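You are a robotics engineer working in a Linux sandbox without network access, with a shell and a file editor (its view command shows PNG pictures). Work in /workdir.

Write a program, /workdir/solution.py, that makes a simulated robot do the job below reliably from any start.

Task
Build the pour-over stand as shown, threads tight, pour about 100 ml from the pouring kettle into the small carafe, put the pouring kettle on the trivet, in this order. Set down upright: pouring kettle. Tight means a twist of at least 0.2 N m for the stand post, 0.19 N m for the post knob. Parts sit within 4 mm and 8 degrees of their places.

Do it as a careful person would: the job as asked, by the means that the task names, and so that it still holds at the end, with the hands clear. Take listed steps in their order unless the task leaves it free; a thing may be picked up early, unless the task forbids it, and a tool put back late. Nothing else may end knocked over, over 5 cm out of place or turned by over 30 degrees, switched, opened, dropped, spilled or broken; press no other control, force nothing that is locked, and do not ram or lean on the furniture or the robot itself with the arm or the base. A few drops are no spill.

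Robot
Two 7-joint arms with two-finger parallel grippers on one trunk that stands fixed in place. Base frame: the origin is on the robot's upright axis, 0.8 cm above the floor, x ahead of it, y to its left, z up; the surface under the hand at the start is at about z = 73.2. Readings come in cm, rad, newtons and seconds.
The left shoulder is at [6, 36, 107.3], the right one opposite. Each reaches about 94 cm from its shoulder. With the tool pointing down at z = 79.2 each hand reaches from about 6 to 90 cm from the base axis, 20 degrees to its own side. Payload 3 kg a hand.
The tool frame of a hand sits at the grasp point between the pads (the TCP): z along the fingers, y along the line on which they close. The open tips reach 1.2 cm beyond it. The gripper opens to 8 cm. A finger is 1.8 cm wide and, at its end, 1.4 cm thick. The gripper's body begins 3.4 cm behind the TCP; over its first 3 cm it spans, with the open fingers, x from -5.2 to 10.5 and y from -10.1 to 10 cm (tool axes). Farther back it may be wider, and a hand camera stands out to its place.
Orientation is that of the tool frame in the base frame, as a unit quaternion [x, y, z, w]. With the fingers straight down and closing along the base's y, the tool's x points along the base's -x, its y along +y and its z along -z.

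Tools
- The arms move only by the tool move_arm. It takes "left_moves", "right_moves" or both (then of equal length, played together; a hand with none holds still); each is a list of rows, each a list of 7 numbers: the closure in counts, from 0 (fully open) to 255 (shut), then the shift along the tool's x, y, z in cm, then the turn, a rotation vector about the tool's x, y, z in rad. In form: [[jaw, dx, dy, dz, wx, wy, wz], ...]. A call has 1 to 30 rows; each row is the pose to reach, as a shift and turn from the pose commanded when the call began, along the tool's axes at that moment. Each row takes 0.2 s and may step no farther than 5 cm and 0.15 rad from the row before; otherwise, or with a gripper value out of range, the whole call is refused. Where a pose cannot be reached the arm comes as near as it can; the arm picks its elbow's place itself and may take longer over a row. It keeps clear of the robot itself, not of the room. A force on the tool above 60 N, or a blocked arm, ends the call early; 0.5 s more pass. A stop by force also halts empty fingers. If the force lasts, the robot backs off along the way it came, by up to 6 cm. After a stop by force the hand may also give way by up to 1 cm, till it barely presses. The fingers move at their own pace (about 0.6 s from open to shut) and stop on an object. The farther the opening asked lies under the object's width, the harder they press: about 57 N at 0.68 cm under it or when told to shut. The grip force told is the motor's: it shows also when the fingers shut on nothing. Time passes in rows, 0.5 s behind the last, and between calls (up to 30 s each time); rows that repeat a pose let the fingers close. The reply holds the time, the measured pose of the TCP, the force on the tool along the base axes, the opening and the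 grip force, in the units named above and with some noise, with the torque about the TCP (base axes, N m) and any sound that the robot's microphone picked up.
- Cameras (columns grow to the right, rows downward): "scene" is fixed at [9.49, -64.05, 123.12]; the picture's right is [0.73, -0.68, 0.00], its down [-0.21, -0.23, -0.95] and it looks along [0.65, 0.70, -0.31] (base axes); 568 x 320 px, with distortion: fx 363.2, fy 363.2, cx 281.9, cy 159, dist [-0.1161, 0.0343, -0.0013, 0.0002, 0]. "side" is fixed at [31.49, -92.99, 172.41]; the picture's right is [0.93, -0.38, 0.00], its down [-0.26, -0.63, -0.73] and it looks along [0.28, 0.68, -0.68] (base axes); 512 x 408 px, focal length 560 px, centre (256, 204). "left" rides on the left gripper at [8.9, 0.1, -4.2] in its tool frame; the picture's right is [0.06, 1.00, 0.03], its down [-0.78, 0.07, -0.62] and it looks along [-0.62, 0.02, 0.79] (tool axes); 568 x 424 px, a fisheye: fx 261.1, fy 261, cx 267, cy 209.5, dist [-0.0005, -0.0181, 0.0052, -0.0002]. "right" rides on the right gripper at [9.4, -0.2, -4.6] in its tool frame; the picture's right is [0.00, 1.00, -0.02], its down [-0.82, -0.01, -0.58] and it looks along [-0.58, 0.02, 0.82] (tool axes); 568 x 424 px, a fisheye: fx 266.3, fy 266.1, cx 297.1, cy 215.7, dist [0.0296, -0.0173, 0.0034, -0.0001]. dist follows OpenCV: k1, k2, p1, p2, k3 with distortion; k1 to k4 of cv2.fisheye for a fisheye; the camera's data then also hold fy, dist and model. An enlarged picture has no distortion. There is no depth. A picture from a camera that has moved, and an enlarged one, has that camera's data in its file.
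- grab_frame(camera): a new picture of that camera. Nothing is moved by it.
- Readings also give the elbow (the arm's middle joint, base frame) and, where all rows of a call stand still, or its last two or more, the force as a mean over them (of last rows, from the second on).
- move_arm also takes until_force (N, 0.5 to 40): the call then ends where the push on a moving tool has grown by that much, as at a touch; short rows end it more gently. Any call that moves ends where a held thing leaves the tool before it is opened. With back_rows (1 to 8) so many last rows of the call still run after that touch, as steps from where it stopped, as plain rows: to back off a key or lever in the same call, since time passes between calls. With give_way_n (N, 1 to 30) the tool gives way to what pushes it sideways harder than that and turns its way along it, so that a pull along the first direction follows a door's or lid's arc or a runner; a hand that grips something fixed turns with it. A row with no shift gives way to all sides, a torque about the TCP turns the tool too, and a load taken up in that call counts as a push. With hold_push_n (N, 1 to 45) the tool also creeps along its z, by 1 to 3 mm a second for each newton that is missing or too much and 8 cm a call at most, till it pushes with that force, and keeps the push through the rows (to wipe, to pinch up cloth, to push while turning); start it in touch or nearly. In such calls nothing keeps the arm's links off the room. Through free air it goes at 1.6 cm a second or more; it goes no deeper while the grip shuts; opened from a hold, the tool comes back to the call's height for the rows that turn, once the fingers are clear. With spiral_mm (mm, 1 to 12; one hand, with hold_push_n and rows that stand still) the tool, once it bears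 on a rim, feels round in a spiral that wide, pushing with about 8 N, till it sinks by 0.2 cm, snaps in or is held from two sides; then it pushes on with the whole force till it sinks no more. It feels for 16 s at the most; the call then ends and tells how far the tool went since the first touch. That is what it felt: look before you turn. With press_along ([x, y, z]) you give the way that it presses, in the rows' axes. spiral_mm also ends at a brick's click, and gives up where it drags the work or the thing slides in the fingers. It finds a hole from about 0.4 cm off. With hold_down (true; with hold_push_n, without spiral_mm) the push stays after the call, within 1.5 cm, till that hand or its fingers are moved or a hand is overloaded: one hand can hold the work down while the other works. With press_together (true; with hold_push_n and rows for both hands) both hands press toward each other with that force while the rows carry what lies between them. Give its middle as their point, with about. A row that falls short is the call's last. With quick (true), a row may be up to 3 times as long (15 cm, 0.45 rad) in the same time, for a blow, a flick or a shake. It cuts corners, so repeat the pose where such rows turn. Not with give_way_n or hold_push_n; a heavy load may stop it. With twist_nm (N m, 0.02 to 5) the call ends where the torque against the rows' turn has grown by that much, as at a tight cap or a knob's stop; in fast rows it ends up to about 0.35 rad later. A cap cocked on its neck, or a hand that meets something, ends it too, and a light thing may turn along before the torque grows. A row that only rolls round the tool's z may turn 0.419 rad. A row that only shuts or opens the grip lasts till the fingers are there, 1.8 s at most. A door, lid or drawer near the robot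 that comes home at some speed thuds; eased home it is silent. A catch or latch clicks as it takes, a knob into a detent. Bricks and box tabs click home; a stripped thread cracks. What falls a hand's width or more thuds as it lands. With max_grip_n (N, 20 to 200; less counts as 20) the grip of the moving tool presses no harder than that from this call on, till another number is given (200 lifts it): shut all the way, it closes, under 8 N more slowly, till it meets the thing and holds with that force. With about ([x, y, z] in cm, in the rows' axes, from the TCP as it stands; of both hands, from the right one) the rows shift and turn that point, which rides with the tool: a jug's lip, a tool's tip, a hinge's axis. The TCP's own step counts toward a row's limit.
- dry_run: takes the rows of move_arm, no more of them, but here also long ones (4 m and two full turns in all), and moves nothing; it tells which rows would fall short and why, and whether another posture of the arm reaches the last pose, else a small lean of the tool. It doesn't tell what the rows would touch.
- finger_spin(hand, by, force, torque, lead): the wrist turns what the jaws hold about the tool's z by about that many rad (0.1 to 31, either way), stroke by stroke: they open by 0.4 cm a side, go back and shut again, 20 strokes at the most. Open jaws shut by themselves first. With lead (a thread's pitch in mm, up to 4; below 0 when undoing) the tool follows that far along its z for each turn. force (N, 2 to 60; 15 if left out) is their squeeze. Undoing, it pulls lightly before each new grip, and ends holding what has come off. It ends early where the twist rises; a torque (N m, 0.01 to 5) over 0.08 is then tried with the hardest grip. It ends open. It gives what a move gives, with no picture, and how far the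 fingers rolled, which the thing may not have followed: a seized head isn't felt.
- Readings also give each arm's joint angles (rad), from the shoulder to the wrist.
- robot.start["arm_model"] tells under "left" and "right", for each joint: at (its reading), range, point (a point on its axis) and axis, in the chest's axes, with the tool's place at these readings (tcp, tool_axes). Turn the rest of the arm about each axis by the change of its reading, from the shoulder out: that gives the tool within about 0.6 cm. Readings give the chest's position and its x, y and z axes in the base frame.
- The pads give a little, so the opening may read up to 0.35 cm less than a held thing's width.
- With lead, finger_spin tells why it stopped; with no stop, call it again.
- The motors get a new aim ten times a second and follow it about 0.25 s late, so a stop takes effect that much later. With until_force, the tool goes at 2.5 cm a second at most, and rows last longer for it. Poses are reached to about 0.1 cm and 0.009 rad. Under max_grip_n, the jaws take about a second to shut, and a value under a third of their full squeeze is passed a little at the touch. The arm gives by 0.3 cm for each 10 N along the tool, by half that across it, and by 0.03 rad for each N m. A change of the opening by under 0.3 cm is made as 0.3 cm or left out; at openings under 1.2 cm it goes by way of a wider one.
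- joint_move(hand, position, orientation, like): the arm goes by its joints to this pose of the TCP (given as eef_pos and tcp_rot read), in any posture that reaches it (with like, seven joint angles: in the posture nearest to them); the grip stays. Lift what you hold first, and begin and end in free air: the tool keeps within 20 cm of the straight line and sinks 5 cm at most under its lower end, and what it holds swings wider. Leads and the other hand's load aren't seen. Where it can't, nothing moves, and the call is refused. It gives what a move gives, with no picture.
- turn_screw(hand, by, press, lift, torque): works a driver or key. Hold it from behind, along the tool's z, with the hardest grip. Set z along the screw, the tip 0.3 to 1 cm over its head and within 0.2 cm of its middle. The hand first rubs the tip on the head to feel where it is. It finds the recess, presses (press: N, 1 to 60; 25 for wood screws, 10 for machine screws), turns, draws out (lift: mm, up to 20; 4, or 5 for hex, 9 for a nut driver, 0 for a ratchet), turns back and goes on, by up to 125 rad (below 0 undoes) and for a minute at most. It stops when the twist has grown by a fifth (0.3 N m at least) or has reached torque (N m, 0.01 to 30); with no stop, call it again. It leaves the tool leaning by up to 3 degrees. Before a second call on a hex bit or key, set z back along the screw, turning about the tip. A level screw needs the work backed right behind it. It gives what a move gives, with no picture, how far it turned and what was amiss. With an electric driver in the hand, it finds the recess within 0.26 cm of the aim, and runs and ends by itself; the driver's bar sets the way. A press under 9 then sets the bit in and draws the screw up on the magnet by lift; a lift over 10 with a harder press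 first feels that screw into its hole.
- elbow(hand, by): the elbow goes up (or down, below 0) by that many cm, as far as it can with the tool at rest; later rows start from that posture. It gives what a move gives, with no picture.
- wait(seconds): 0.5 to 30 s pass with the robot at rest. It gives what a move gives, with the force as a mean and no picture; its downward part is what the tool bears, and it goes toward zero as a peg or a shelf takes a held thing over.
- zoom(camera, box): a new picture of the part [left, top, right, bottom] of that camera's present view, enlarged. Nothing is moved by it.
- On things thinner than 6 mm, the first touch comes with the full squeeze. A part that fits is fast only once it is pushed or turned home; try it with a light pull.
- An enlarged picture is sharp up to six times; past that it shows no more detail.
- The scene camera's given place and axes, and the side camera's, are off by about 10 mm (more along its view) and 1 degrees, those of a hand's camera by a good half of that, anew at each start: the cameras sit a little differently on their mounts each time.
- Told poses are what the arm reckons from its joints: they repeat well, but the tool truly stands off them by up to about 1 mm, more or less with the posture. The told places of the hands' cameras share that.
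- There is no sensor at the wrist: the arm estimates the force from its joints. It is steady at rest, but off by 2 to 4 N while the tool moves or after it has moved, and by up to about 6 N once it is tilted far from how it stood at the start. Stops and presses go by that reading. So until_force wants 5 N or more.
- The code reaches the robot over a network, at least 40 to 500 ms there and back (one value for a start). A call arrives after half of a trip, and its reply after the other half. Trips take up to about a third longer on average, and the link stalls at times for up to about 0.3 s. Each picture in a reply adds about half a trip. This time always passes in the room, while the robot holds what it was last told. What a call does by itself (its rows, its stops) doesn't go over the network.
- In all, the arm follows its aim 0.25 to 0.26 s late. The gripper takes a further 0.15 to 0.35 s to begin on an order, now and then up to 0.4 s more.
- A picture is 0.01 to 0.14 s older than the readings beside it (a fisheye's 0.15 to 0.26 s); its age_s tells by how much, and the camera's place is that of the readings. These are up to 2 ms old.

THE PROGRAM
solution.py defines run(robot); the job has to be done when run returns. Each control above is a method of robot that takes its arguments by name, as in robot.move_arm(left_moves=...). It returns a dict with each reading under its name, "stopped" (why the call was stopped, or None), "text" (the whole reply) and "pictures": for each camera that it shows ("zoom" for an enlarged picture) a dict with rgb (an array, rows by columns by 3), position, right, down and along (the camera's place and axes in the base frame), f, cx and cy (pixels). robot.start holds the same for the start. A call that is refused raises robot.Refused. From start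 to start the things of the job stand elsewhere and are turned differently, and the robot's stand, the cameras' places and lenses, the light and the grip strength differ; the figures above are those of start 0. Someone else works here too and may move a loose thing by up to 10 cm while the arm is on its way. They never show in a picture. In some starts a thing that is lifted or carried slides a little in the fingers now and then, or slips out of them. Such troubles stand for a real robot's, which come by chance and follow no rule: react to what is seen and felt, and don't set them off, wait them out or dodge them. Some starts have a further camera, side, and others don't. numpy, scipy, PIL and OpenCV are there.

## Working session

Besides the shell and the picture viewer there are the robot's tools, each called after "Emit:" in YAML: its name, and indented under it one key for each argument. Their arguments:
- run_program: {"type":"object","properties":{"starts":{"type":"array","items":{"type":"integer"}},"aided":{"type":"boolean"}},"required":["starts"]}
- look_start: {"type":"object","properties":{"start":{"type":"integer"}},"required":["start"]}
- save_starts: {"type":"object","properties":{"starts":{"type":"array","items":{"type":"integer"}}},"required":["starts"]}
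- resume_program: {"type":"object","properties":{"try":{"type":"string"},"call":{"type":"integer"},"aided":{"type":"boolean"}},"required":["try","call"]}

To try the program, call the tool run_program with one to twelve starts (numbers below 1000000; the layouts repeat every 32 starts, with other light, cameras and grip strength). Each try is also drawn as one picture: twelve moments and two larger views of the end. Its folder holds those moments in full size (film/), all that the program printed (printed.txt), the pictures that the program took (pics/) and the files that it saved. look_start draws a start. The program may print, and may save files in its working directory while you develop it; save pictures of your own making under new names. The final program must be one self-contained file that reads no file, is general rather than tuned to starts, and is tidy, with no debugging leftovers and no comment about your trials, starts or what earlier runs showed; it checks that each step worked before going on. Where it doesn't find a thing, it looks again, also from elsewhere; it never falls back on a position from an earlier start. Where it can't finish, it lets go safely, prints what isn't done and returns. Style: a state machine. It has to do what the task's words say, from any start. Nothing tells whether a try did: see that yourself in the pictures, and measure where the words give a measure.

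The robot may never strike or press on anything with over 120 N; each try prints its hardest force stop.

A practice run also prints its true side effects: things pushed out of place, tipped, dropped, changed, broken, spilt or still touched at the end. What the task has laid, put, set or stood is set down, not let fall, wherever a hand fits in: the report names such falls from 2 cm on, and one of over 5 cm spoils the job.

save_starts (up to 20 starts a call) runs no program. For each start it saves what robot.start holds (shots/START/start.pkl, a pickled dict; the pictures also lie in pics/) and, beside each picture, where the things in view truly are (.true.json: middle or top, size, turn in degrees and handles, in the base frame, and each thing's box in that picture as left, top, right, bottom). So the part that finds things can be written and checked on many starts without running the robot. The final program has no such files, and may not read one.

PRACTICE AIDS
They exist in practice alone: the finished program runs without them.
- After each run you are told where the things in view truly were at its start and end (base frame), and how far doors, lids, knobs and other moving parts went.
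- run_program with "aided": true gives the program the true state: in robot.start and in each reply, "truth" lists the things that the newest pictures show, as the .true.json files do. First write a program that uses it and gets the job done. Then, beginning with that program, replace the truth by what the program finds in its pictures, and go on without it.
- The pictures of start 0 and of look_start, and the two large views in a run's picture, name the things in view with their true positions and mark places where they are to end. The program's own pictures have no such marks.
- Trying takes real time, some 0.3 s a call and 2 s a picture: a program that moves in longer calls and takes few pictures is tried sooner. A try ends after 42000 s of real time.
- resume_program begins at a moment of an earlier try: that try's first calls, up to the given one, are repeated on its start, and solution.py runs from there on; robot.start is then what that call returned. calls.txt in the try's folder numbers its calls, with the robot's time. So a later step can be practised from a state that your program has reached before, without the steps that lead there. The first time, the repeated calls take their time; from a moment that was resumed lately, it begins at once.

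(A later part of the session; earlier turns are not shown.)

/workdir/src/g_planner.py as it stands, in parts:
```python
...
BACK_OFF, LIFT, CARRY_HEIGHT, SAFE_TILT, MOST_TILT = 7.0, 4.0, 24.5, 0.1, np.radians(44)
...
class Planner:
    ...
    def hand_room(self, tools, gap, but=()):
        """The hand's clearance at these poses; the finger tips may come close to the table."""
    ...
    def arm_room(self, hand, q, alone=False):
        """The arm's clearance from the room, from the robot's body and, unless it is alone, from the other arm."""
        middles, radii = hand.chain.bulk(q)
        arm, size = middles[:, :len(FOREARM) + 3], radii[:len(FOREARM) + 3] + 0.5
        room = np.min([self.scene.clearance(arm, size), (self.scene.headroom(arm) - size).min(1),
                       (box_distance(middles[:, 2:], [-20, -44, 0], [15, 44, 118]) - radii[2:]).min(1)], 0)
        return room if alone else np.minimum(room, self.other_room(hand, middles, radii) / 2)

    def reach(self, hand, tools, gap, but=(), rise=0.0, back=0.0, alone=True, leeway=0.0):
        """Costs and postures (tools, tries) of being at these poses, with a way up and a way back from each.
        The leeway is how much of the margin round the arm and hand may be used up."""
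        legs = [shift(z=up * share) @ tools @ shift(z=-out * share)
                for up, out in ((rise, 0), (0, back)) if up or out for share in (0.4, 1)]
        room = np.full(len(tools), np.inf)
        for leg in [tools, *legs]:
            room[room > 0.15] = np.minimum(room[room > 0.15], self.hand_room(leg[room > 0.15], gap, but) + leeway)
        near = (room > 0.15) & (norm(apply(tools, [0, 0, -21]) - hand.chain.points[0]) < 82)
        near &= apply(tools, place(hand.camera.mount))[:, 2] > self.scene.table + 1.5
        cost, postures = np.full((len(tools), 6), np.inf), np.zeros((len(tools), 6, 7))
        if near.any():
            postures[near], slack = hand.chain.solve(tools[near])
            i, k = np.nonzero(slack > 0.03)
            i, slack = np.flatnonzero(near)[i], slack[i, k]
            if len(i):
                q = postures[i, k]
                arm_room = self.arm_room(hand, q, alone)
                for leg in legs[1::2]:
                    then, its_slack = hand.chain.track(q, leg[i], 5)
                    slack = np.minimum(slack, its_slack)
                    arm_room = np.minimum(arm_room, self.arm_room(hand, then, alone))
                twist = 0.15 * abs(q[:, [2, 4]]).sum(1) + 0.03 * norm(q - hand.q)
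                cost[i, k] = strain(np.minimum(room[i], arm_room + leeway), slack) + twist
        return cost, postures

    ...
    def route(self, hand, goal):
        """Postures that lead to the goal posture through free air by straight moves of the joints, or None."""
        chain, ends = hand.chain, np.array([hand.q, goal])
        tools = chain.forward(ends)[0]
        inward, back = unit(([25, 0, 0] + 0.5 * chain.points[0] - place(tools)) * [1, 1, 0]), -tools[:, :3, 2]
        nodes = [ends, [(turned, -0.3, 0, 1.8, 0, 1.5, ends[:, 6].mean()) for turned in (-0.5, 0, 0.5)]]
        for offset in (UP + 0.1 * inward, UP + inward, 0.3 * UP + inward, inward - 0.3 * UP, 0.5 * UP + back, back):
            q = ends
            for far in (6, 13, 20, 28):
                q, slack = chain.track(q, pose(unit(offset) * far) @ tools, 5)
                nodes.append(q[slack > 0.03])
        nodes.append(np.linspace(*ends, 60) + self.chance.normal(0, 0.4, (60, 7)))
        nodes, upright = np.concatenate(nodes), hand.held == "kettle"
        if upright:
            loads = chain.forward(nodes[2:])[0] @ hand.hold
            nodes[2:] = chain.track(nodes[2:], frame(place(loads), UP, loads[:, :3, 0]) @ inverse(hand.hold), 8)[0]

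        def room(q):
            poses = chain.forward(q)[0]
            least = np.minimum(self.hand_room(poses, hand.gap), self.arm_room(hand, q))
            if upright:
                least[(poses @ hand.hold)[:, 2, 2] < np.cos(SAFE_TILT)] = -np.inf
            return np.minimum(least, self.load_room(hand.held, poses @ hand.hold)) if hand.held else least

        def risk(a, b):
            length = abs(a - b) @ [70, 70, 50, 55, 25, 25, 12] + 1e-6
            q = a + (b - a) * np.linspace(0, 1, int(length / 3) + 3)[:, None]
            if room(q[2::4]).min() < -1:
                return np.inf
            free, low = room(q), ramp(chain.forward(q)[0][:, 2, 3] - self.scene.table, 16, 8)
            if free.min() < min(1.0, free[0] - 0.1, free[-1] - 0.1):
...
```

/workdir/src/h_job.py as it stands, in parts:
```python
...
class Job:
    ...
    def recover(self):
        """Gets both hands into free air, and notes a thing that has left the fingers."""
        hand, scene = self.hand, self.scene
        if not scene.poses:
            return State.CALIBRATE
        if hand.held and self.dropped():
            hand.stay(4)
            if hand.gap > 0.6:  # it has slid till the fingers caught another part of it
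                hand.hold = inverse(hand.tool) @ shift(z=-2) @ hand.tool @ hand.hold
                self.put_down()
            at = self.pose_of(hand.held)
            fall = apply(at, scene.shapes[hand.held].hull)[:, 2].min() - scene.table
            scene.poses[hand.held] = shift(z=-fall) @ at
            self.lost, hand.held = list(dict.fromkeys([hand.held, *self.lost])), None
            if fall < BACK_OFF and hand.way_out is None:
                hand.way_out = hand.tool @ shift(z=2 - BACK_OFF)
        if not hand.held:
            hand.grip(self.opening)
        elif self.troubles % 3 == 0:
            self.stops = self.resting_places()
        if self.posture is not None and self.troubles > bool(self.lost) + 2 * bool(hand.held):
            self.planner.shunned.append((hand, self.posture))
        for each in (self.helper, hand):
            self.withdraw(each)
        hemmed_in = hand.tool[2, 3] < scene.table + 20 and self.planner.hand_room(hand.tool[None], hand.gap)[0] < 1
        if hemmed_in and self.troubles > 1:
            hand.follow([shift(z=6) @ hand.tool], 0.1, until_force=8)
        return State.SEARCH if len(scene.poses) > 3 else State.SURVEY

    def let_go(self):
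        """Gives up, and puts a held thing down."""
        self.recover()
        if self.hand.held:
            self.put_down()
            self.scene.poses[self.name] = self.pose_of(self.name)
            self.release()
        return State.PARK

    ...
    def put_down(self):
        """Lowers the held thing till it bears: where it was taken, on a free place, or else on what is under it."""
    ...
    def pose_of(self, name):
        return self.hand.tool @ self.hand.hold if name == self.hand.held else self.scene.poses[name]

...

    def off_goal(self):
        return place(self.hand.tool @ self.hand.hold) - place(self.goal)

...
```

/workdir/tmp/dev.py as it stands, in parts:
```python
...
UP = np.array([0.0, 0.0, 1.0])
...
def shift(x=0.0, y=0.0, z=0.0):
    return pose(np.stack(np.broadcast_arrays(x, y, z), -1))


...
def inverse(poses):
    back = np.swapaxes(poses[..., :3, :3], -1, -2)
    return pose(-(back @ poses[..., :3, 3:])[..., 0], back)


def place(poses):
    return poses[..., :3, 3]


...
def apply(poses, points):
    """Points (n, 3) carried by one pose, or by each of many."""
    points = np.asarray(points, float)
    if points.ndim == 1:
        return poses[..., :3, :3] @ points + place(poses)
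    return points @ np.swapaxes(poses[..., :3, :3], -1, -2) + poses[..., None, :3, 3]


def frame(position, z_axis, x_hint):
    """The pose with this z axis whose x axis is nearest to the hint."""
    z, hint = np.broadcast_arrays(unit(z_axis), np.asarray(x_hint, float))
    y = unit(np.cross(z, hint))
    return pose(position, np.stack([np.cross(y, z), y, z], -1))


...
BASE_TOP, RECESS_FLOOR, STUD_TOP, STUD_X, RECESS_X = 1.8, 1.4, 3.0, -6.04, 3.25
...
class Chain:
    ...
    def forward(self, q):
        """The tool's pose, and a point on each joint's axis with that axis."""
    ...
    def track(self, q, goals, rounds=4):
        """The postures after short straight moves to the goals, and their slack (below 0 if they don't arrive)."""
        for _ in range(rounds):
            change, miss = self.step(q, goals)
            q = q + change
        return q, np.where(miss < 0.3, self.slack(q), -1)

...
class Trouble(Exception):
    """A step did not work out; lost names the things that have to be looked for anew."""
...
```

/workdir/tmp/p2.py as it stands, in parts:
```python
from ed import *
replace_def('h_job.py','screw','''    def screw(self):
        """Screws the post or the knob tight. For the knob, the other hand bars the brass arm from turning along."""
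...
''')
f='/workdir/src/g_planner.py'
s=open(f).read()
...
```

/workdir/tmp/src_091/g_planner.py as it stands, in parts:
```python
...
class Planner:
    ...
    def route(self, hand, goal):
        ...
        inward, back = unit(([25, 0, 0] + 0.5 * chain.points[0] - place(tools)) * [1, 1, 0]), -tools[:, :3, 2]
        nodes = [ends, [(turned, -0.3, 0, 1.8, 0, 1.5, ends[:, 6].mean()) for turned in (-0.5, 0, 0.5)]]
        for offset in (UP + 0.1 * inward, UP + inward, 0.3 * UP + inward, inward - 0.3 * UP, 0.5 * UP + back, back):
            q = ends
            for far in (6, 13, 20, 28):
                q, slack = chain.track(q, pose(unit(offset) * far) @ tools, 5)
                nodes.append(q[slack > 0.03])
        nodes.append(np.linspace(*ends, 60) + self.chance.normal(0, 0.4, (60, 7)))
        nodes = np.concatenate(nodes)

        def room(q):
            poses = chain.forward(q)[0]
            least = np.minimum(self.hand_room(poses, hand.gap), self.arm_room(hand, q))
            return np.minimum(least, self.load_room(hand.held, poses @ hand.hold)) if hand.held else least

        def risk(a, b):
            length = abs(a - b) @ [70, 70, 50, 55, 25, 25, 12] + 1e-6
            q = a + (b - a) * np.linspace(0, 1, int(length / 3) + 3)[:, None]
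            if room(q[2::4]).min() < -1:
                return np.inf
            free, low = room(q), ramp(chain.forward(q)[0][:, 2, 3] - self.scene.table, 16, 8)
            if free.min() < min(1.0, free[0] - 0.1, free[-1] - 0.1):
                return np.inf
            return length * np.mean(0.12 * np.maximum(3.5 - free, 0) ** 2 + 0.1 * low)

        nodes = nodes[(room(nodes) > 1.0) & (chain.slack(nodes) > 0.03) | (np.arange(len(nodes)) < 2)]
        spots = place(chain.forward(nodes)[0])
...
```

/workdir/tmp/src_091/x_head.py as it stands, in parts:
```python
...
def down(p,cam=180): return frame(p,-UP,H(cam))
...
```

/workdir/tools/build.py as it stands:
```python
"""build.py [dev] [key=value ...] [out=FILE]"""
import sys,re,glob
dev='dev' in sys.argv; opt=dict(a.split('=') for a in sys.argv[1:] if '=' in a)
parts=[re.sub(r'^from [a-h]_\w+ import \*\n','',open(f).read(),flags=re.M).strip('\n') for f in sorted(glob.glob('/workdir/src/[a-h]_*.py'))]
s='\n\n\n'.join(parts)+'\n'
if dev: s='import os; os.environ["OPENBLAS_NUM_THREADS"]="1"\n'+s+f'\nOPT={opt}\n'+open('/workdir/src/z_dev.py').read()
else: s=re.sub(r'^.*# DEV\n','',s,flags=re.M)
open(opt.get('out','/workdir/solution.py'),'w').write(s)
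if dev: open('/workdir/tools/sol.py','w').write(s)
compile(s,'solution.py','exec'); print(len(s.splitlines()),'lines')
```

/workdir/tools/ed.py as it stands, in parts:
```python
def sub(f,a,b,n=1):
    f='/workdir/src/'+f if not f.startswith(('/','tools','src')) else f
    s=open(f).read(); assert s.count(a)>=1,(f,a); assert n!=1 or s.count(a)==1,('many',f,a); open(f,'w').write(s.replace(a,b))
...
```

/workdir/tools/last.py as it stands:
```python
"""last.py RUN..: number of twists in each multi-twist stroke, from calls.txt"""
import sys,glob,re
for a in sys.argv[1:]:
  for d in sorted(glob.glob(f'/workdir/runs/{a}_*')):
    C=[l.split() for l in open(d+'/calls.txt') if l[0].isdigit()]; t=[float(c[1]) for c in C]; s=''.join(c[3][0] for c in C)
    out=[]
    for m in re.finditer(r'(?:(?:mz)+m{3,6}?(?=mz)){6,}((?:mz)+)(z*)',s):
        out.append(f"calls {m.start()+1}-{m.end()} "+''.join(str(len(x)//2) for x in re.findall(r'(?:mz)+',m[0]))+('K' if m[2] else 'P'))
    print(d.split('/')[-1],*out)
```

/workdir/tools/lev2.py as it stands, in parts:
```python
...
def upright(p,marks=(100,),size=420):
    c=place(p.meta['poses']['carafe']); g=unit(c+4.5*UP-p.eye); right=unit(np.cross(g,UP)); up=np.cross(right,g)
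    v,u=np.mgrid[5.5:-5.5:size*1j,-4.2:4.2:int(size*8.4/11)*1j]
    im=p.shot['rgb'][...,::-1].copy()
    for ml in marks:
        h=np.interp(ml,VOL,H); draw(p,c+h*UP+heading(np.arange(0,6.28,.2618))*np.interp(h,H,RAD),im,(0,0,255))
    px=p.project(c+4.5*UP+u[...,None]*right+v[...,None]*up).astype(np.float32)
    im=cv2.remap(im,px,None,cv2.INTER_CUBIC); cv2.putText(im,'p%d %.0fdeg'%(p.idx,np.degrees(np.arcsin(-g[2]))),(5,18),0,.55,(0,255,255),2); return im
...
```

```bash
cd /workdir && PYTHONPATH=tools python - <<'EOF'
from ed import sub
sub('g_planner.py','''        near &= apply(tools, place(hand.camera.mount))[:, 2] > self.scene.table + 1.5
''','''        if hand.held != "kettle":
            near &= apply(tools, place(hand.camera.mount))[:, 2] > self.scene.table + 1.5
''')
sub('g_planner.py','''        nodes, upright = np.concatenate(nodes), hand.held == "kettle"
        if upright:
            loads = chain.forward(nodes[2:])[0] @ hand.hold
            nodes[2:] = chain.track(nodes[2:], frame(place(loads), UP, loads[:, :3, 0]) @ inverse(hand.hold), 8)[0]

        def room(q):
            poses = chain.forward(q)[0]
            least = np.minimum(self.hand_room(poses, hand.gap), self.arm_room(hand, q))
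            if upright:
                least[(poses @ hand.hold)[:, 2, 2] < np.cos(SAFE_TILT)] = -np.inf
''','''        nodes = np.concatenate(nodes)
        if hand.held == "kettle":
            loads = chain.forward(nodes[2:])[0] @ hand.hold
            nodes[2:] = chain.track(nodes[2:], frame(place(loads), UP, loads[:, :3, 0]) @ inverse(hand.hold), 8)[0]

        def room(q):
            poses = chain.forward(q)[0]
            least = np.minimum(self.hand_room(poses, hand.gap), self.arm_room(hand, q))
            if hand.held == "kettle":
                least[(poses @ hand.hold)[:, 2, 2] < np.cos(SAFE_TILT) * (tools[0] @ hand.hold)[2, 2]] = -np.inf
''')
sub('g_planner.py','''        """Postures that lead to the goal posture through free air by straight moves of the joints, or None."""''',
'''        """Postures that lead to the goal posture through free air by straight moves of the joints, or None.
        A held kettle stays upright."""''')
sub('h_job.py','''            at = self.pose_of(hand.held)
            fall = apply(at, scene.shapes[hand.held].hull)[:, 2].min() - scene.table
            scene.poses[hand.held] = shift(z=-fall) @ at
''','''            fall = self.over_table()
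            scene.poses[hand.held] = shift(z=-fall) @ self.pose_of(hand.held)
''')
sub('h_job.py','''        """Gives up, and puts a held thing down."""
        self.recover()
        if self.hand.held:
            self.put_down()
''','''        """Gives up, and puts a held thing down, unless it would fall."""
        with suppress(Trouble, self.robot.Refused):
            self.recover()
        if self.hand.held:
            self.put_down()
            if abs(self.over_table()) > BASE_TOP + 0.5:
                raise Trouble(f"the {self.name} stays in the hand, for want of a safe place")
''')
sub('h_job.py','''    def off_goal(self):''','''    def over_table(self):
        """How high the held thing's lowest point is."""
        held = self.hand.held
        return apply(self.pose_of(held), self.scene.shapes[held].hull)[:, 2].min() - self.scene.table

    def off_goal(self):''')
EOF
python tools/build.py dev bad=9 out=tmp/dev.py && cd tools && time timeout 560 python simp.py 32,24,-15
```

```text
2344 lines
0@32; 1@32; 2@32 R3.7 NOWAY2 NOWAY2 NOWAY2 L4.9; 3@32; 4@32; 5@32; 6@32; 7@32; 8@32; 9@32; 10@32; 11@32; 12@32; 13@32; 14@32; 15@32; 16@32; 17@32; 18@32; 19@32; 20@32; 21@32; 22@32; 23@32; 24@32 R4.2 [SHORT POUR] (POUR: the right hand did not arrive: out of reach) NOWAY NOWAY L5.0; 25@32; 26@32; 27@32; 28@32 R3.6 NOWAY2 NOWAY2 NOWAY2 L4.8; 29@32; 30@32; 31@32; 0@24; 1@24; 2@24 R3.7 NOWAY2 NOWAY2 NOWAY2 L4.6; 3@24; 4@24; 5@24; 6@24; 7@24; 8@24; 9@24; 10@24; 11@24; 12@24; 13@24; 14@24; 15@24; 16@24; 17@24; 18@24; 19@24; 20@24; 21@24; 22@24; 23@24; 24@24 R4.2 [SHORT POUR] NOWAY2; 25@24; 26@24; 27@24; 28@24; 29@24; 30@24; 31@24; 0@-15; 1@-15; 2@-15; 3@-15; 4@-15; 5@-15; 6@-15; 7@-15; 8@-15; 9@-15; 10@-15; 11@-15; 12@-15; 13@-15; 14@-15; 15@-15; 16@-15; 17@-15; 18@-15; 19@-15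 R4.2 [SHORT POUR]; 20@-15; 21@-15; 22@-15; 23@-15; 24@-15; 25@-15; 26@-15; 27@-15; 28@-15; 29@-15; 30@-15; 31@-15; 
real	2m19.490s
user	4m32.026s
sys	0m0.280s
```

```bash
cd /workdir; python tools/build.py dev bad=9 resume=091_start409 && sed -n 707,712p runs/091_start409/calls.txt | cut -c1-150
```

```text
2344 lines
707 1142.5 s zoom
708 1146.9 s move_arm
709 1151.1 s move_arm
710 1151.2 s zoom
711 1153.9 s joint_move
712 1156.1 s joint_move
```

Emit:
resume_program:
  try: "091_start409"
  call: 709
  aided: true

```text
start 409: the program ran to its end; ended at 1204 s after 30 calls; force stops 0; side effects: none; picture: runs/092_start409/film.png
truly, at the start (base frame, cm): cork pad middle [67.6, 4.1, 74.0], turned -100.0 degrees; small carafe middle [92.9, 13.2, 79.5], turned 81.0 degrees; brass arm middle [64.8, -8.4, 74.3], turned -112.0 degrees; cone dripper middle [78.7, 7.3, 76.9], turned 146.0 degrees; stand post middle [64.9, 12.8, 82.3], turned -119.0 degrees; post knob middle [66.7, 21.7, 74.3], turned 159.0 degrees; pouring kettle middle [77.8, -34.7, 78.5], turned 129.0 degrees; trivet top [61.2, -25.2, 74.1], turned -175.0 degrees
truly, at the end (base frame, cm): cork pad middle [75.2, -13.7, 75.4], turned -132.0 degrees; small carafe middle [75.1, -13.8, 82.0], turned 69.0 degrees; brass arm middle [75.7, -9.9, 90.9], turned -97.0 degrees; cone dripper middle [75.3, -13.7, 92.2], turned 123.0 degrees; stand post middle [76.3, -4.5, 84.1], turned -132.0 degrees; post knob middle [76.3, -4.5, 92.8], turned -4.0 degrees; pouring kettle middle [62.2, -24.9, 79.3], turned 180.0 degrees; trivet top [61.2, -25.2, 74.1], turned -175.0 degrees
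truly, parts that move: sample box inner wall turns from 90 (shut) to 0 (open) degrees: -0 at the start, -0 to -0 on the way, -0 at the end; sample box wall top turns from 90 (shut) to 0 (open) degrees: -0 at the start, -0 to -0 on the way, -0 at the end; sample box left front ear turns from 90 (shut) to 0 (open) degrees: -0 at the start, -0 to -0 on the way, -0 at the end; sample box front wall turns from 90 (shut) to 0 (open) degrees: -0 at the start, -0 to -0 on the way, -0 at the end; sample box right front ear turns from 90 (shut) to 0 (open) degrees: -0 at the start, -0 to -0 on the way, -0 at the end; sample box right side turns from 90 (shut) to 0 (open) degrees: -0 at the start, -0 to -0 on the way, -0 at the end
Trouble in AIM: the kettle has turned in the fingers
All done; the carafe holds about 98 ml.
poured 98 cpu 7
```

```bash
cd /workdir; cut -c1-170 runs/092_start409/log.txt
```

```text
PLAN ['kettle'] right  call 709 t 1151.1 cpu 2 cost 0.0
    hold p0 kettle by=[-0.01  0.   -0.03] rot=[-0.02 -0.63 -0.03] like=1.24 err=[-0.08  0.11 -0.02]
CARRY ['kettle'] right  call 710 t 1151.1 cpu 2 cost 0.0
AIM ['kettle'] right  call 719 t 1169.8 cpu 4 cost 1.6
    hold p1 kettle by=[ 0.03 -0.   -0.04] rot=[0.11 7.5  0.07] like=1.21 err=[-0.09  0.03 -0.04]
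Trouble in AIM: the kettle has turned in the fingers
RECOVER ['kettle'] right  call 720 t 1169.8 cpu 5 cost 1.6
SEARCH ['kettle'] right  call 720 t 1169.8 cpu 5 cost 1.6
PLAN ['kettle'] right  call 720 t 1169.8 cpu 5 cost 1.6
    hold p2 kettle by=[ 0.02  0.   -0.02] rot=[-0.    0.28  0.01] like=1.26 err=[-0.11  0.   -0.08]
CARRY ['kettle'] right  call 721 t 1169.8 cpu 5 cost 1.6
AIM ['kettle'] right  call 723 t 1181.1 cpu 6 cost 1.6
    hold p3 kettle by=[ 0.01  0.   -0.04] rot=[ 0.08  1.18 -0.08] like=1.27 err=[-0.17  0.05 -0.12]
    measure p6 trivet by=[0.28 0.38 0.  ] like=1.45 err=[ 0.33  0.34 -0.1 ]
    hold p7 kettle by=[ 0.01  0.   -0.01] rot=[ 0.01  0.3  -0.18] like=1.27 err=[-0.17  0.05 -0.12]
    aim p7 miss=[-0.12  0.01]
SEAT ['kettle'] right  call 729 t 1184.5 cpu 6 cost 1.6
    seat p7 high=0.16
RELEASE ['kettle'] right  call 730 t 1189.8 cpu 6 cost 1.6
CHECK ['kettle'] right  call 732 t 1194.0 cpu 6 cost 1.6
    measure p8 trivet by=[-0.5  -0.39  0.  ] like=1.43 err=[-0.17 -0.06 -0.1 ]
    check p8 kettle off=[0.49 0.32 0.  ] rot=[-0.02 -0.11 -0.16] like=1.37 err=[-0.19 -0.04 -0.26]
PLAN [] right  call 737 t 1200.7 cpu 7 cost 0.8
PARK [] right  call 737 t 1200.7 cpu 7 cost 0.8
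All done; the carafe holds about 98 ml.
poured 98 cpu 7
```

View /workdir/runs/092_start409/film.png

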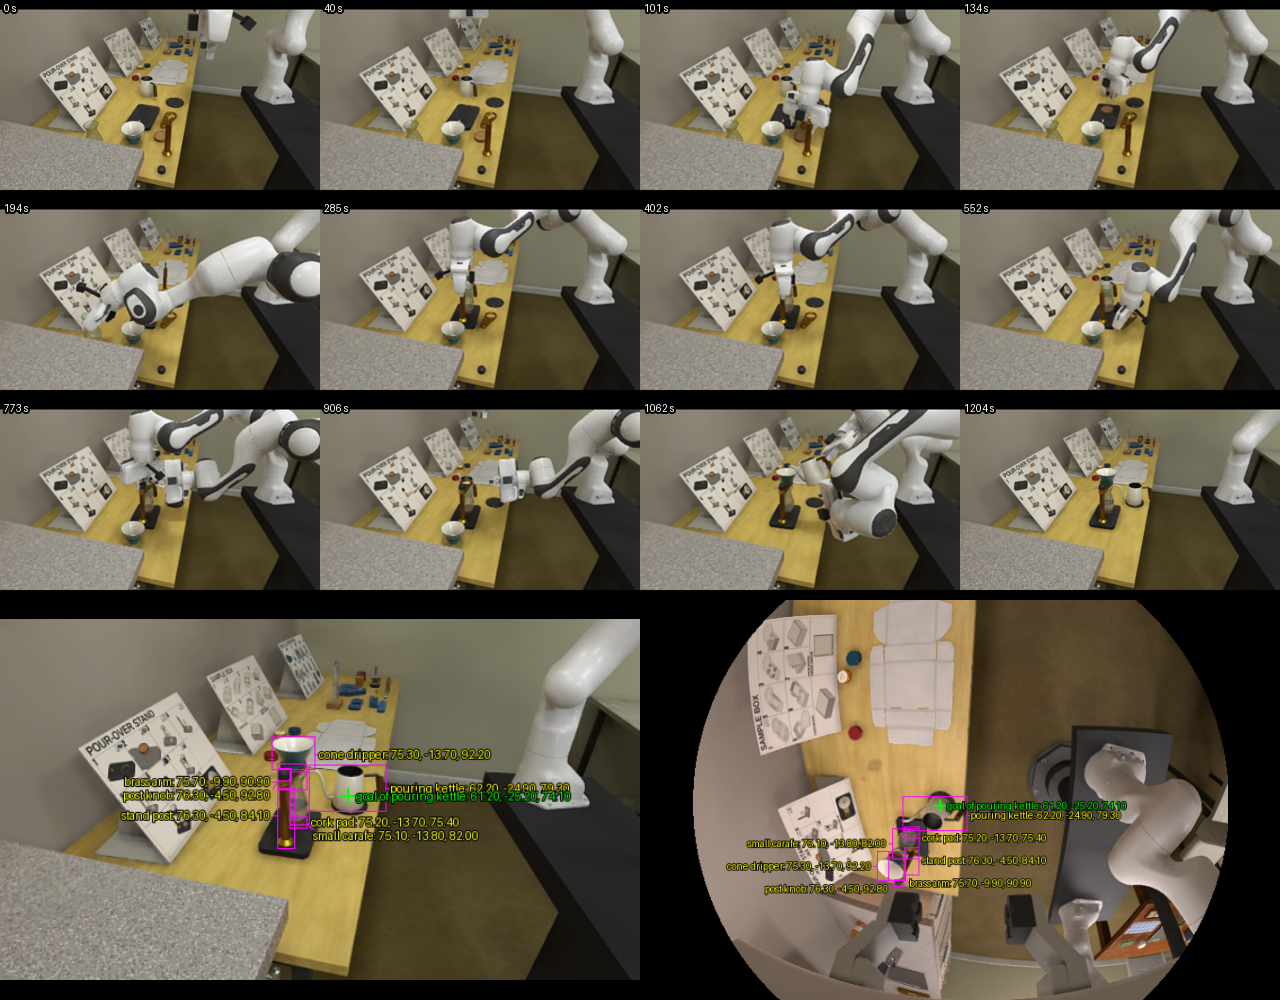

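```bash
cd /workdir/tools && timeout 570 python sim.py > ../tmp/sim_e.txt; wc -l ../tmp/sim_e.txt; grep -n "TROUBLE\|CRASH\|\[\|([A-Z]" ../tmp/sim_e.txt | cut -c1-300
```

```text
32 ../tmp/sim_e.txt
```

```bash
cd /workdir && python tools/build.py && python tools/lint.py; grep -n "DEV\|dev(" solution.py | head; cp solution.py tmp/final_093.py; rm -rf tmp/src_093; cp -r src tmp/src_093; head -30 solution.py
```

```text
2252 lines
2252 lines
unused: ['_', '__post_init__', 'aim', 'check', 'let_go', 'park', 'pick', 'plan', 'screw', 'survey', 'swivel']
  local likeliest {'score'}
  local contour {'eye'}
  local patches {'eye'}
lines >120: 0 >130: 0 max 120
dev words: []
from contextlib import suppress
from copy import copy
from dataclasses import dataclass
from enum import Enum
from itertools import combinations, product
from typing import NamedTuple

import cv2
import numpy as np
from scipy import ndimage
from scipy.sparse import csgraph
from scipy.spatial.transform import Rotation

UP = np.array([0.0, 0.0, 1.0])


# ---------------------------------------------------------------- geometry (cm, rad; poses are 4x4)

def unit(v):
    v = np.asarray(v, float)
    return v / np.maximum(np.linalg.norm(v, axis=-1, keepdims=True), 1e-12)


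def norm(v):
    return np.linalg.norm(v, axis=-1)


def wrap(angle):
    return (angle + np.pi) % (2 * np.pi) - np.pi
```

Emit:
run_program:
  starts: [410,411,412,413,414,415,416,417,418,419]

```text
start 410: the program ran to its end; ended at 1157 s after 712 calls; force stops 0; side effects: none; picture: runs/093_start410/film.png
truly, at the start (base frame, cm): cork pad middle [61.9, 18.1, 74.9], turned -76.0 degrees; small carafe middle [88.9, 1.8, 80.3], turned -72.0 degrees; brass arm middle [56.1, -2.5, 75.2], turned -100.0 degrees; cone dripper middle [78.9, 12.4, 77.7], turned 160.0 degrees; stand post middle [60.7, 28.3, 75.6], turned -178.0 degrees; post knob middle [57.7, 13.4, 75.1], turned -66.0 degrees; pouring kettle middle [79.0, -29.4, 79.3], turned -20.0 degrees; trivet top [60.8, -17.6, 74.9], turned -172.0 degrees
truly, at the end (base frame, cm): cork pad middle [68.0, -7.0, 76.3], turned -123.0 degrees; small carafe middle [68.1, -7.0, 82.8], turned -14.0 degrees; brass arm middle [70.8, -4.4, 91.7], turned -137.0 degrees; cone dripper middle [68.0, -6.9, 93.0], turned 141.0 degrees; stand post middle [74.8, -0.7, 84.9], turned -117.0 degrees; post knob middle [74.8, -0.7, 93.6], turned -131.0 degrees; pouring kettle middle [61.6, -17.3, 80.1], turned -164.0 degrees; trivet top [60.8, -17.6, 74.9], turned -172.0 degrees
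truly, parts that move: sample box inner wall turns from 90 (shut) to 0 (open) degrees: -0 at the start, -0 to -0 on the way, -0 at the end; sample box wall top turns from 90 (shut) to 0 (open) degrees: -0 at the start, -0 to -0 on the way, -0 at the end; sample box left front ear turns from 90 (shut) to 0 (open) degrees: -0 at the start, -0 to -0 on the way, -0 at the end; sample box front wall turns from 90 (shut) to 0 (open) degrees: -0 at the start, -0 to -0 on the way, -0 at the end; sample box right front ear turns from 90 (shut) to 0 (open) degrees: -0 at the start, -0 to -0 on the way, -0 at the end; sample box right side turns from 90 (shut) to 0 (open) degrees: -0 at the start, -0 to -0 on the way, -0 at the end; sample box left side turns from 90 (shut) to 0 (open) degrees: -0 at the start, -0 to -0 on the way, -0 at the end
Trouble in PICK: the brass arm is not where it was
Trouble in LIFT: the right hand did not arrive: stopped in row 8 (right hand): the held thing left the tool; the commanded pose is now the measured one
All done; the carafe holds about 99 ml.

start 411: the program ran to its end; ended at 960 s after 603 calls; force stops 0; side effects: none; picture: runs/093_start411/film.png
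truly, at the start (base frame, cm): cork pad middle [74.7, 16.1, 74.2], turned 119.0 degrees; small carafe middle [62.8, 20.9, 79.6], turned 171.0 degrees; brass arm middle [61.3, 3.6, 74.5], turned -104.0 degrees; cone dripper middle [88.1, 18.4, 77.0], turned 5.0 degrees; stand post middle [61.4, 31.7, 74.6], turned -144.0 degrees; post knob middle [67.6, 29.7, 74.4], turned 166.0 degrees; pouring kettle middle [80.8, -26.7, 78.6], turned 165.0 degrees; trivet top [63.7, -13.6, 74.2], turned -169.0 degrees
truly, at the end (base frame, cm): cork pad middle [75.4, -1.8, 75.6], turned -164.0 degrees; small carafe middle [75.3, -1.8, 82.1], turned 147.0 degrees; brass arm middle [75.0, 2.1, 91.0], turned -84.0 degrees; cone dripper middle [75.4, -1.7, 92.3], turned -5.0 degrees; stand post middle [74.4, 7.4, 84.2], turned -133.0 degrees; post knob middle [74.4, 7.4, 92.9], turned 123.0 degrees; pouring kettle middle [64.2, -13.1, 79.4], turned -151.0 degrees; trivet top [63.7, -13.6, 74.2], turned -169.0 degrees
truly, parts that move: sample box inner wall turns from 90 (shut) to 0 (open) degrees: -0 at the start, -0 to -0 on the way, -0 at the end; sample box wall top turns from 90 (shut) to 0 (open) degrees: -0 at the start, -0 to -0 on the way, -0 at the end; sample box front wall turns from 90 (shut) to 0 (open) degrees: -0 at the start, -0 to -0 on the way, -0 at the end; sample box left front ear turns from 90 (shut) to 0 (open) degrees: -0 at the start, -0 to -0 on the way, -0 at the end; sample box right front ear turns from 90 (shut) to 0 (open) degrees: -0 at the start, -0 to -0 on the way, -0 at the end; sample box right side turns from 90 (shut) to 0 (open) degrees: -0 at the start, -0 to -0 on the way, -0 at the end
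Trouble in CHECK: the brass arm is not in its place
All done; the carafe holds about 104 ml.

start 412: the program ran to its end; ended at 239 s after 151 calls; force stops 0; side effects: none; picture: runs/093_start412/film.png
truly, at the start (base frame, cm): cork pad middle [56.7, 24.9, 73.8], turned -96.0 degrees; small carafe middle [68.7, 42.9, 79.3], turned 95.0 degrees; brass arm middle [61.3, 12.6, 74.1], turned -91.0 degrees; cone dripper middle [69.8, 32.2, 76.7], turned -75.0 degrees; stand post middle [60.7, 40.3, 74.5], turned 97.0 degrees; post knob middle [52.8, 34.9, 74.1], turned -96.0 degrees; pouring kettle middle [86.3, -10.7, 78.2], turned -180.0 degrees; trivet top [65.0, -5.2, 73.9], turned -140.0 degrees; trivet middle [65.0, -5.2, 73.5], turned -50.0 degrees
truly, at the end (base frame, cm): cork pad middle [73.2, 10.7, 75.2], turned -102.0 degrees; small carafe middle [80.0, 47.3, 76.3], turned 134.0 degrees; brass arm middle [61.3, 12.6, 74.1], turned -91.0 degrees; cone dripper middle [69.8, 32.2, 76.7], turned -75.0 degrees; stand post middle [60.7, 40.3, 74.5], turned 97.0 degrees; post knob middle [52.8, 34.9, 74.1], turned -96.0 degrees; pouring kettle middle [86.3, -10.7, 78.2], turned -180.0 degrees; trivet top [65.0, -5.2, 73.9], turned -140.0 degrees
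truly, parts that move: sample box inner wall turns from 90 (shut) to 0 (open) degrees: -0 at the start, -0 to -0 on the way, -0 at the end; sample box wall top turns from 90 (shut) to 0 (open) degrees: -0 at the start, -0 to -0 on the way, -0 at the end; sample box front wall turns from 90 (shut) to 0 (open) degrees: -0 at the start, -0 to -0 on the way, -0 at the end; sample box left front ear turns from 90 (shut) to 0 (open) degrees: -0 at the start, -0 to -0 on the way, -0 at the end
Trouble in CARRY: the left hand did not arrive: stopped (left hand): the held thing left the tool; the commanded pose is now the measured one
Trouble in PLAN: no way was found to take the carafe
Trouble in PLAN: no way was found to take the carafe
Trouble in PLAN: no way was found to take the carafe
Trouble in PLAN: no way was found to take the carafe
Trouble in PLAN: no way was found to take the carafe
Trouble in PLAN: no way was found to take the carafe
Trouble in PLAN: no way was found to take the carafe
Not done: stand the carafe on the pad
Not done: screw the post onto the base
Not done: put the brass arm on the post
Not done: screw the knob onto the post
Not done: set the dripper in the ring
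Not done: pour 100 ml into the carafe
Not done: put the kettle on the trivet

start 413: the program ran to its end; ended at 1160 s after 576 calls; force stops 0; side effects: none; picture: runs/093_start413/film.png
truly, at the start (base frame, cm): cork pad middle [63.1, 22.2, 73.8], turned -55.0 degrees; small carafe middle [75.1, 19.2, 79.2], turned 139.0 degrees; brass arm middle [61.2, -0.3, 74.1], turned -71.0 degrees; cone dripper middle [88.3, 10.8, 76.6], turned -4.0 degrees; stand post middle [74.6, 8.2, 74.5], turned 38.0 degrees; post knob middle [61.3, 10.2, 74.0], turned -93.0 degrees; pouring kettle middle [60.9, -35.6, 78.2], turned 28.0 degrees; trivet top [60.4, -19.9, 73.8], turned 149.0 degrees; trivet middle [60.4, -19.9, 73.5], turned -121.0 degrees
truly, at the end (base frame, cm): cork pad middle [73.6, -12.5, 75.2], turned -78.0 degrees; small carafe middle [73.4, -12.6, 81.7], turned 21.0 degrees; brass arm middle [74.4, -8.8, 90.6], turned -103.0 degrees; cone dripper middle [73.6, -12.6, 91.9], turned -77.0 degrees; stand post middle [75.6, -3.5, 83.8], turned -158.0 degrees; post knob middle [75.6, -3.5, 92.5], turned -117.0 degrees; pouring kettle middle [59.8, -19.7, 79.0], turned -15.0 degrees; trivet top [60.4, -19.9, 73.8], turned 149.0 degrees
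truly, parts that move: sample box inner wall turns from 90 (shut) to 0 (open) degrees: -0 at the start, -0 to -0 on the way, -0 at the end; sample box wall top turns from 90 (shut) to 0 (open) degrees: -0 at the start, -0 to -0 on the way, -0 at the end; sample box front wall turns from 90 (shut) to 0 (open) degrees: -0 at the start, -0 to -0 on the way, -0 at the end; sample box left front ear turns from 90 (shut) to 0 (open) degrees: -0 at the start, -0 to -0 on the way, -0 at the end; sample box right front ear turns from 90 (shut) to 0 (open) degrees: -0 at the start, -0 to -0 on the way, -0 at the end
Trouble in LIFT: the left hand did not arrive: stopped in row 8 (left hand): the held thing left the tool; the commanded pose is now the measured one
All done; the carafe holds about 101 ml.

start 414: the program ran to its end; ended at 947 s after 546 calls; force stops 0; side effects: none; picture: runs/093_start414/film.png
truly, at the start (base frame, cm): cork pad middle [77.5, 32.5, 74.9], turned 37.0 degrees; small carafe middle [66.6, 42.2, 80.4], turned 167.0 degrees; brass arm middle [60.2, 19.7, 75.2], turned -70.0 degrees; cone dripper middle [81.0, 45.6, 77.8], turned -142.0 degrees; stand post middle [58.5, 37.2, 75.7], turned 81.0 degrees; post knob middle [71.0, 28.5, 75.2], turned -44.0 degrees; pouring kettle middle [82.9, -9.7, 79.4], turned -85.0 degrees; trivet top [64.9, -4.9, 75.0], turned -166.0 degrees
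truly, at the end (base frame, cm): cork pad middle [75.0, 10.6, 76.3], turned 18.0 degrees; small carafe middle [74.9, 10.7, 82.9], turned 112.0 degrees; brass arm middle [74.7, 14.6, 91.7], turned -85.0 degrees; cone dripper middle [75.0, 10.8, 93.1], turned -179.0 degrees; stand post middle [74.2, 20.0, 85.0], turned -160.0 degrees; post knob middle [74.2, 20.0, 93.7], turned -77.0 degrees; pouring kettle middle [65.0, -4.3, 80.2], turned -105.0 degrees; trivet top [64.9, -4.9, 75.0], turned -166.0 degrees
truly, parts that move: sample box inner wall turns from 90 (shut) to 0 (open) degrees: -0 at the start, -0 to -0 on the way, -0 at the end; sample box wall top turns from 90 (shut) to 0 (open) degrees: -0 at the start, -0 to -0 on the way, -0 at the end; sample box front wall turns from 90 (shut) to 0 (open) degrees: -0 at the start, -0 to -0 on the way, -0 at the end; sample box left front ear turns from 90 (shut) to 0 (open) degrees: -0 at the start, -0 to -0 on the way, -0 at the end; sample box right front ear turns from 90 (shut) to 0 (open) degrees: -0 at the start, -0 to -0 on the way, -0 at the end; sample box right side turns from 90 (shut) to 0 (open) degrees: -0 at the start, -0 to -0 on the way, -0 at the end; sample box left side turns from 90 (shut) to 0 (open) degrees: -0 at the start, -0 to -0 on the way, -0 at the end; sample box right back ear turns from 90 (shut) to 0 (open) degrees: 0 at the start, 0 to 0 on the way, 0 at the end
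All done; the carafe holds about 99 ml.

start 415: the program ran to its end; ended at 1099 s after 664 calls; force stops 0; side effects: none; picture: runs/093_start415/film.png
truly, at the start (base frame, cm): cork pad middle [61.3, 8.2, 74.3], turned 16.0 degrees; small carafe middle [73.7, 24.0, 79.8], turned -5.0 degrees; brass arm middle [59.2, -3.8, 74.6], turned -100.0 degrees; cone dripper middle [76.0, 14.2, 77.2], turned -110.0 degrees; stand post middle [60.9, 19.1, 74.9], turned 63.0 degrees; post knob middle [87.1, 6.1, 74.6], turned -104.0 degrees; pouring kettle middle [75.3, -29.4, 78.7], turned -97.0 degrees; trivet top [62.4, -19.7, 74.4], turned -177.0 degrees
truly, at the end (base frame, cm): cork pad middle [73.7, -8.0, 75.7], turned -39.0 degrees; small carafe middle [73.8, -7.9, 82.3], turned -88.0 degrees; brass arm middle [74.2, -4.1, 91.1], turned -98.0 degrees; cone dripper middle [73.6, -7.9, 92.5], turned -57.0 degrees; stand post middle [74.9, 1.2, 84.4], turned 16.0 degrees; post knob middle [74.9, 1.2, 93.1], turned 17.0 degrees; pouring kettle middle [61.7, -19.8, 79.5], turned 0.0 degrees; trivet top [62.4, -19.7, 74.4], turned -177.0 degrees
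truly, parts that move: sample box inner wall turns from 90 (shut) to 0 (open) degrees: -0 at the start, -0 to -0 on the way, -0 at the end; sample box wall top turns from 90 (shut) to 0 (open) degrees: -0 at the start, -0 to -0 on the way, -0 at the end; sample box front wall turns from 90 (shut) to 0 (open) degrees: -0 at the start, -0 to -0 on the way, -0 at the end; sample box left front ear turns from 90 (shut) to 0 (open) degrees: -0 at the start, -0 to -0 on the way, -0 at the end; sample box right front ear turns from 90 (shut) to 0 (open) degrees: -0 at the start, -0 to -0 on the way, -0 at the end; sample box left side turns from 90 (shut) to 0 (open) degrees: -0 at the start, -0 to -0 on the way, -0 at the end
Trouble in PICK: the dripper has been moved
Trouble in PICK: the dripper has been moved
Trouble in PICK: the dripper has been moved
All done; the carafe holds about 98 ml.

start 416: the program ran to its end; ended at 928 s after 508 calls; force stops 0; side effects: none; picture: runs/093_start416/film.png
truly, at the start (base frame, cm): cork pad middle [62.5, 13.9, 73.9], turned -75.0 degrees; small carafe middle [70.0, 16.1, 79.3], turned -132.0 degrees; brass arm middle [59.6, -2.7, 74.2], turned 116.0 degrees; cone dripper middle [81.8, 12.9, 76.7], turned -177.0 degrees; stand post middle [62.5, 27.8, 74.6], turned -170.0 degrees; post knob middle [58.8, 20.1, 74.1], turned -63.0 degrees; pouring kettle middle [76.2, -31.9, 78.3], turned -170.0 degrees; trivet top [71.3, -19.2, 73.9], turned 174.0 degrees; trivet middle [71.3, -19.2, 73.6], turned -96.0 degrees
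truly, at the end (base frame, cm): cork pad middle [78.0, -5.6, 75.3], turned -37.0 degrees; small carafe middle [78.0, -5.7, 81.8], turned -153.0 degrees; brass arm middle [75.3, -2.7, 90.7], turned -49.0 degrees; cone dripper middle [77.9, -5.5, 92.0], turned 120.0 degrees; stand post middle [71.7, 1.4, 83.9], turned -107.0 degrees; post knob middle [71.7, 1.4, 92.6], turned -77.0 degrees; pouring kettle middle [72.0, -19.0, 79.1], turned -165.0 degrees; trivet top [71.3, -19.2, 73.9], turned 174.0 degrees
truly, parts that move: sample box inner wall turns from 90 (shut) to 0 (open) degrees: -0 at the start, -0 to -0 on the way, -0 at the end; sample box wall top turns from 90 (shut) to 0 (open) degrees: -0 at the start, -0 to -0 on the way, -0 at the end; sample box front wall turns from 90 (shut) to 0 (open) degrees: -0 at the start, -0 to -0 on the way, -0 at the end; sample box left front ear turns from 90 (shut) to 0 (open) degrees: -0 at the start, -0 to -0 on the way, -0 at the end; sample box right front ear turns from 90 (shut) to 0 (open) degrees: -0 at the start, -0 to -0 on the way, -0 at the end; sample box right side turns from 90 (shut) to 0 (open) degrees: -0 at the start, -0 to -0 on the way, -0 at the end
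All done; the carafe holds about 97 ml.

start 417: the program ran to its end; ended at 941 s after 581 calls; force stops 0; side effects: none; picture: runs/093_start417/film.png
truly, at the start (base frame, cm): cork pad middle [66.8, 25.3, 73.9], turned -93.0 degrees; small carafe middle [73.5, 40.3, 79.4], turned -32.0 degrees; brass arm middle [67.0, 9.7, 74.2], turned -76.0 degrees; cone dripper middle [89.3, 29.6, 76.8], turned -49.0 degrees; stand post middle [72.3, 32.6, 74.7], turned 141.0 degrees; post knob middle [60.7, 35.6, 74.2], turned 170.0 degrees; pouring kettle middle [79.8, -18.2, 78.4], turned -162.0 degrees; trivet top [71.8, -7.5, 74.0], turned -155.0 degrees; trivet middle [71.8, -7.5, 73.6], turned -65.0 degrees
truly, at the end (base frame, cm): cork pad middle [84.4, 7.6, 75.3], turned -133.0 degrees; small carafe middle [84.6, 7.5, 81.9], turned -150.0 degrees; brass arm middle [82.4, 11.0, 90.7], turned -57.0 degrees; cone dripper middle [84.5, 7.8, 92.1], turned -77.0 degrees; stand post middle [79.4, 15.5, 84.0], turned 180.0 degrees; post knob middle [79.5, 15.5, 92.7], turned 104.0 degrees; pouring kettle middle [72.2, -7.1, 79.2], turned -135.0 degrees; trivet top [71.8, -7.5, 74.0], turned -155.0 degrees
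truly, parts that move: sample box inner wall turns from 90 (shut) to 0 (open) degrees: -0 at the start, -0 to -0 on the way, -0 at the end; sample box wall top turns from 90 (shut) to 0 (open) degrees: -0 at the start, -0 to -0 on the way, -0 at the end; sample box front wall turns from 90 (shut) to 0 (open) degrees: -0 at the start, -0 to -0 on the way, -0 at the end; sample box right front ear turns from 90 (shut) to 0 (open) degrees: -0 at the start, -0 to -0 on the way, -0 at the end; sample box left front ear turns from 90 (shut) to 0 (open) degrees: -0 at the start, -0 to -0 on the way, -0 at the end; sample box right side turns from 90 (shut) to 0 (open) degrees: -0 at the start, -0 to -0 on the way, -0 at the end
All done; the carafe holds about 103 ml.

start 418: the program ran to its end; ended at 1264 s after 672 calls; force stops 0; side effects: none; picture: runs/093_start418/film.png
truly, at the start (base frame, cm): cork pad middle [81.1, 22.1, 75.1], turned 99.0 degrees; small carafe middle [71.6, 21.5, 80.6], turned -105.0 degrees; brass arm middle [60.2, 0.7, 75.4], turned -90.0 degrees; cone dripper middle [81.3, 12.2, 78.0], turned 119.0 degrees; stand post middle [61.9, 26.5, 75.8], turned 69.0 degrees; post knob middle [58.4, 12.8, 75.4], turned -38.0 degrees; pouring kettle middle [81.5, -25.2, 79.5], turned 174.0 degrees; trivet top [61.4, -20.0, 75.1], turned -160.0 degrees; trivet middle [61.4, -20.0, 74.8], turned -70.0 degrees; stand base middle [71.9, -4.9, 75.9], turned -94.0 degrees
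truly, at the end (base frame, cm): cork pad middle [71.7, -8.0, 76.5], turned -15.0 degrees; small carafe middle [72.0, -8.0, 83.2], turned -174.0 degrees; brass arm middle [72.3, -4.3, 91.9], turned -93.0 degrees; cone dripper middle [72.0, -8.2, 93.3], turned 24.0 degrees; stand post middle [72.5, 1.1, 85.2], turned -174.0 degrees; post knob middle [72.5, 1.1, 93.9], turned -10.0 degrees; pouring kettle middle [61.9, -19.6, 80.3], turned -150.0 degrees; trivet top [61.4, -20.0, 75.1], turned -160.0 degrees
truly, parts that move: sample box inner wall turns from 90 (shut) to 0 (open) degrees: -0 at the start, -0 to -0 on the way, -0 at the end; sample box wall top turns from 90 (shut) to 0 (open) degrees: -0 at the start, -0 to -0 on the way, -0 at the end; sample box front wall turns from 90 (shut) to 0 (open) degrees: -0 at the start, -0 to -0 on the way, -0 at the end; sample box right front ear turns from 90 (shut) to 0 (open) degrees: -0 at the start, -0 to -0 on the way, -0 at the end; sample box left front ear turns from 90 (shut) to 0 (open) degrees: -0 at the start, -0 to -0 on the way, -0 at the end; sample box right side turns from 90 (shut) to 0 (open) degrees: -0 at the start, -0 to -0 on the way, -0 at the end; sample box right back ear turns from 90 (shut) to 0 (open) degrees: 0 at the start, 0 to 0 on the way, 0 at the end
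Trouble in CARRY: the left hand did not arrive: stopped (left hand): the held thing left the tool; the commanded pose is now the measured one
Trouble in CHECK: the carafe is not in its place
All done; the carafe holds about 100 ml.

start 419: the program ran to its end; ended at 913 s after 535 calls; force stops 0; side effects: none; picture: runs/093_start419/film.png
truly, at the start (base frame, cm): cork pad middle [64.7, 41.9, 75.6], turned 124.0 degrees; small carafe middle [67.3, 27.8, 81.0], turned 48.0 degrees; brass arm middle [61.8, 12.7, 75.9], turned -87.0 degrees; cone dripper middle [74.9, 44.2, 78.4], turned -90.0 degrees; stand post middle [52.1, 42.1, 76.2], turned 62.0 degrees; post knob middle [54.9, 34.0, 75.8], turned -155.0 degrees; pouring kettle middle [79.1, -12.0, 80.0], turned 114.0 degrees; trivet top [63.7, -2.0, 75.6], turned -179.0 degrees
truly, at the end (base frame, cm): cork pad middle [74.5, 11.4, 77.0], turned 67.0 degrees; small carafe middle [74.5, 11.5, 83.5], turned 43.0 degrees; brass arm middle [73.7, 15.2, 92.4], turned -80.0 degrees; cone dripper middle [74.3, 11.4, 93.8], turned 159.0 degrees; stand post middle [72.7, 20.5, 85.6], turned -160.0 degrees; post knob middle [72.7, 20.5, 94.3], turned -136.0 degrees; pouring kettle middle [64.2, -2.4, 80.8], turned 136.0 degrees; trivet top [63.7, -2.0, 75.6], turned -179.0 degrees
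truly, parts that move: sample box inner wall turns from 90 (shut) to 0 (open) degrees: -0 at the start, -0 to -0 on the way, -0 at the end; sample box wall top turns from 90 (shut) to 0 (open) degrees: -0 at the start, -0 to -0 on the way, -0 at the end; sample box front wall turns from 90 (shut) to 0 (open) degrees: -0 at the start, -0 to -0 on the way, -0 at the end; sample box left front ear turns from 90 (shut) to 0 (open) degrees: -0 at the start, -0 to -0 on the way, -0 at the end; sink unit cupboard door turns from 0 (shut) to 94 (open) degrees: 0 at the start, 0 to 0 on the way, 0 at the end; sample box right front ear turns from 90 (shut) to 0 (open) degrees: -0 at the start, -0 to -0 on the way, -0 at the end
Trouble in PICK: the dripper has been moved
Trouble in PICK: the dripper has been moved
All done; the carafe holds about 99 ml.
```

```bash
cd /workdir
python tools/last.py 093 | cut -c1-200 | tail -40
```

```text
093_start410 calls 173-316 111122111111111224241P calls 427-483 1111111111P
093_start411 calls 165-264 111111111411241P calls 360-424 1111111114K
093_start412
093_start413 calls 177-246 11111111124P calls 321-390 11111111114K
093_start414 calls 156-223 11111111141P calls 283-353 11111111114K
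093_start415 calls 192-287 11112121121134P calls 412-486 11211111114K
093_start416 calls 147-214 11111111141P calls 273-343 11111111114K
093_start417 calls 150-247 1121111111111221P calls 310-392 121111212113K
093_start418 calls 298-367 11111111241P calls 429-494 1111111114K
093_start419 calls 166-227 1111111114P calls 293-365 11111211114K
```

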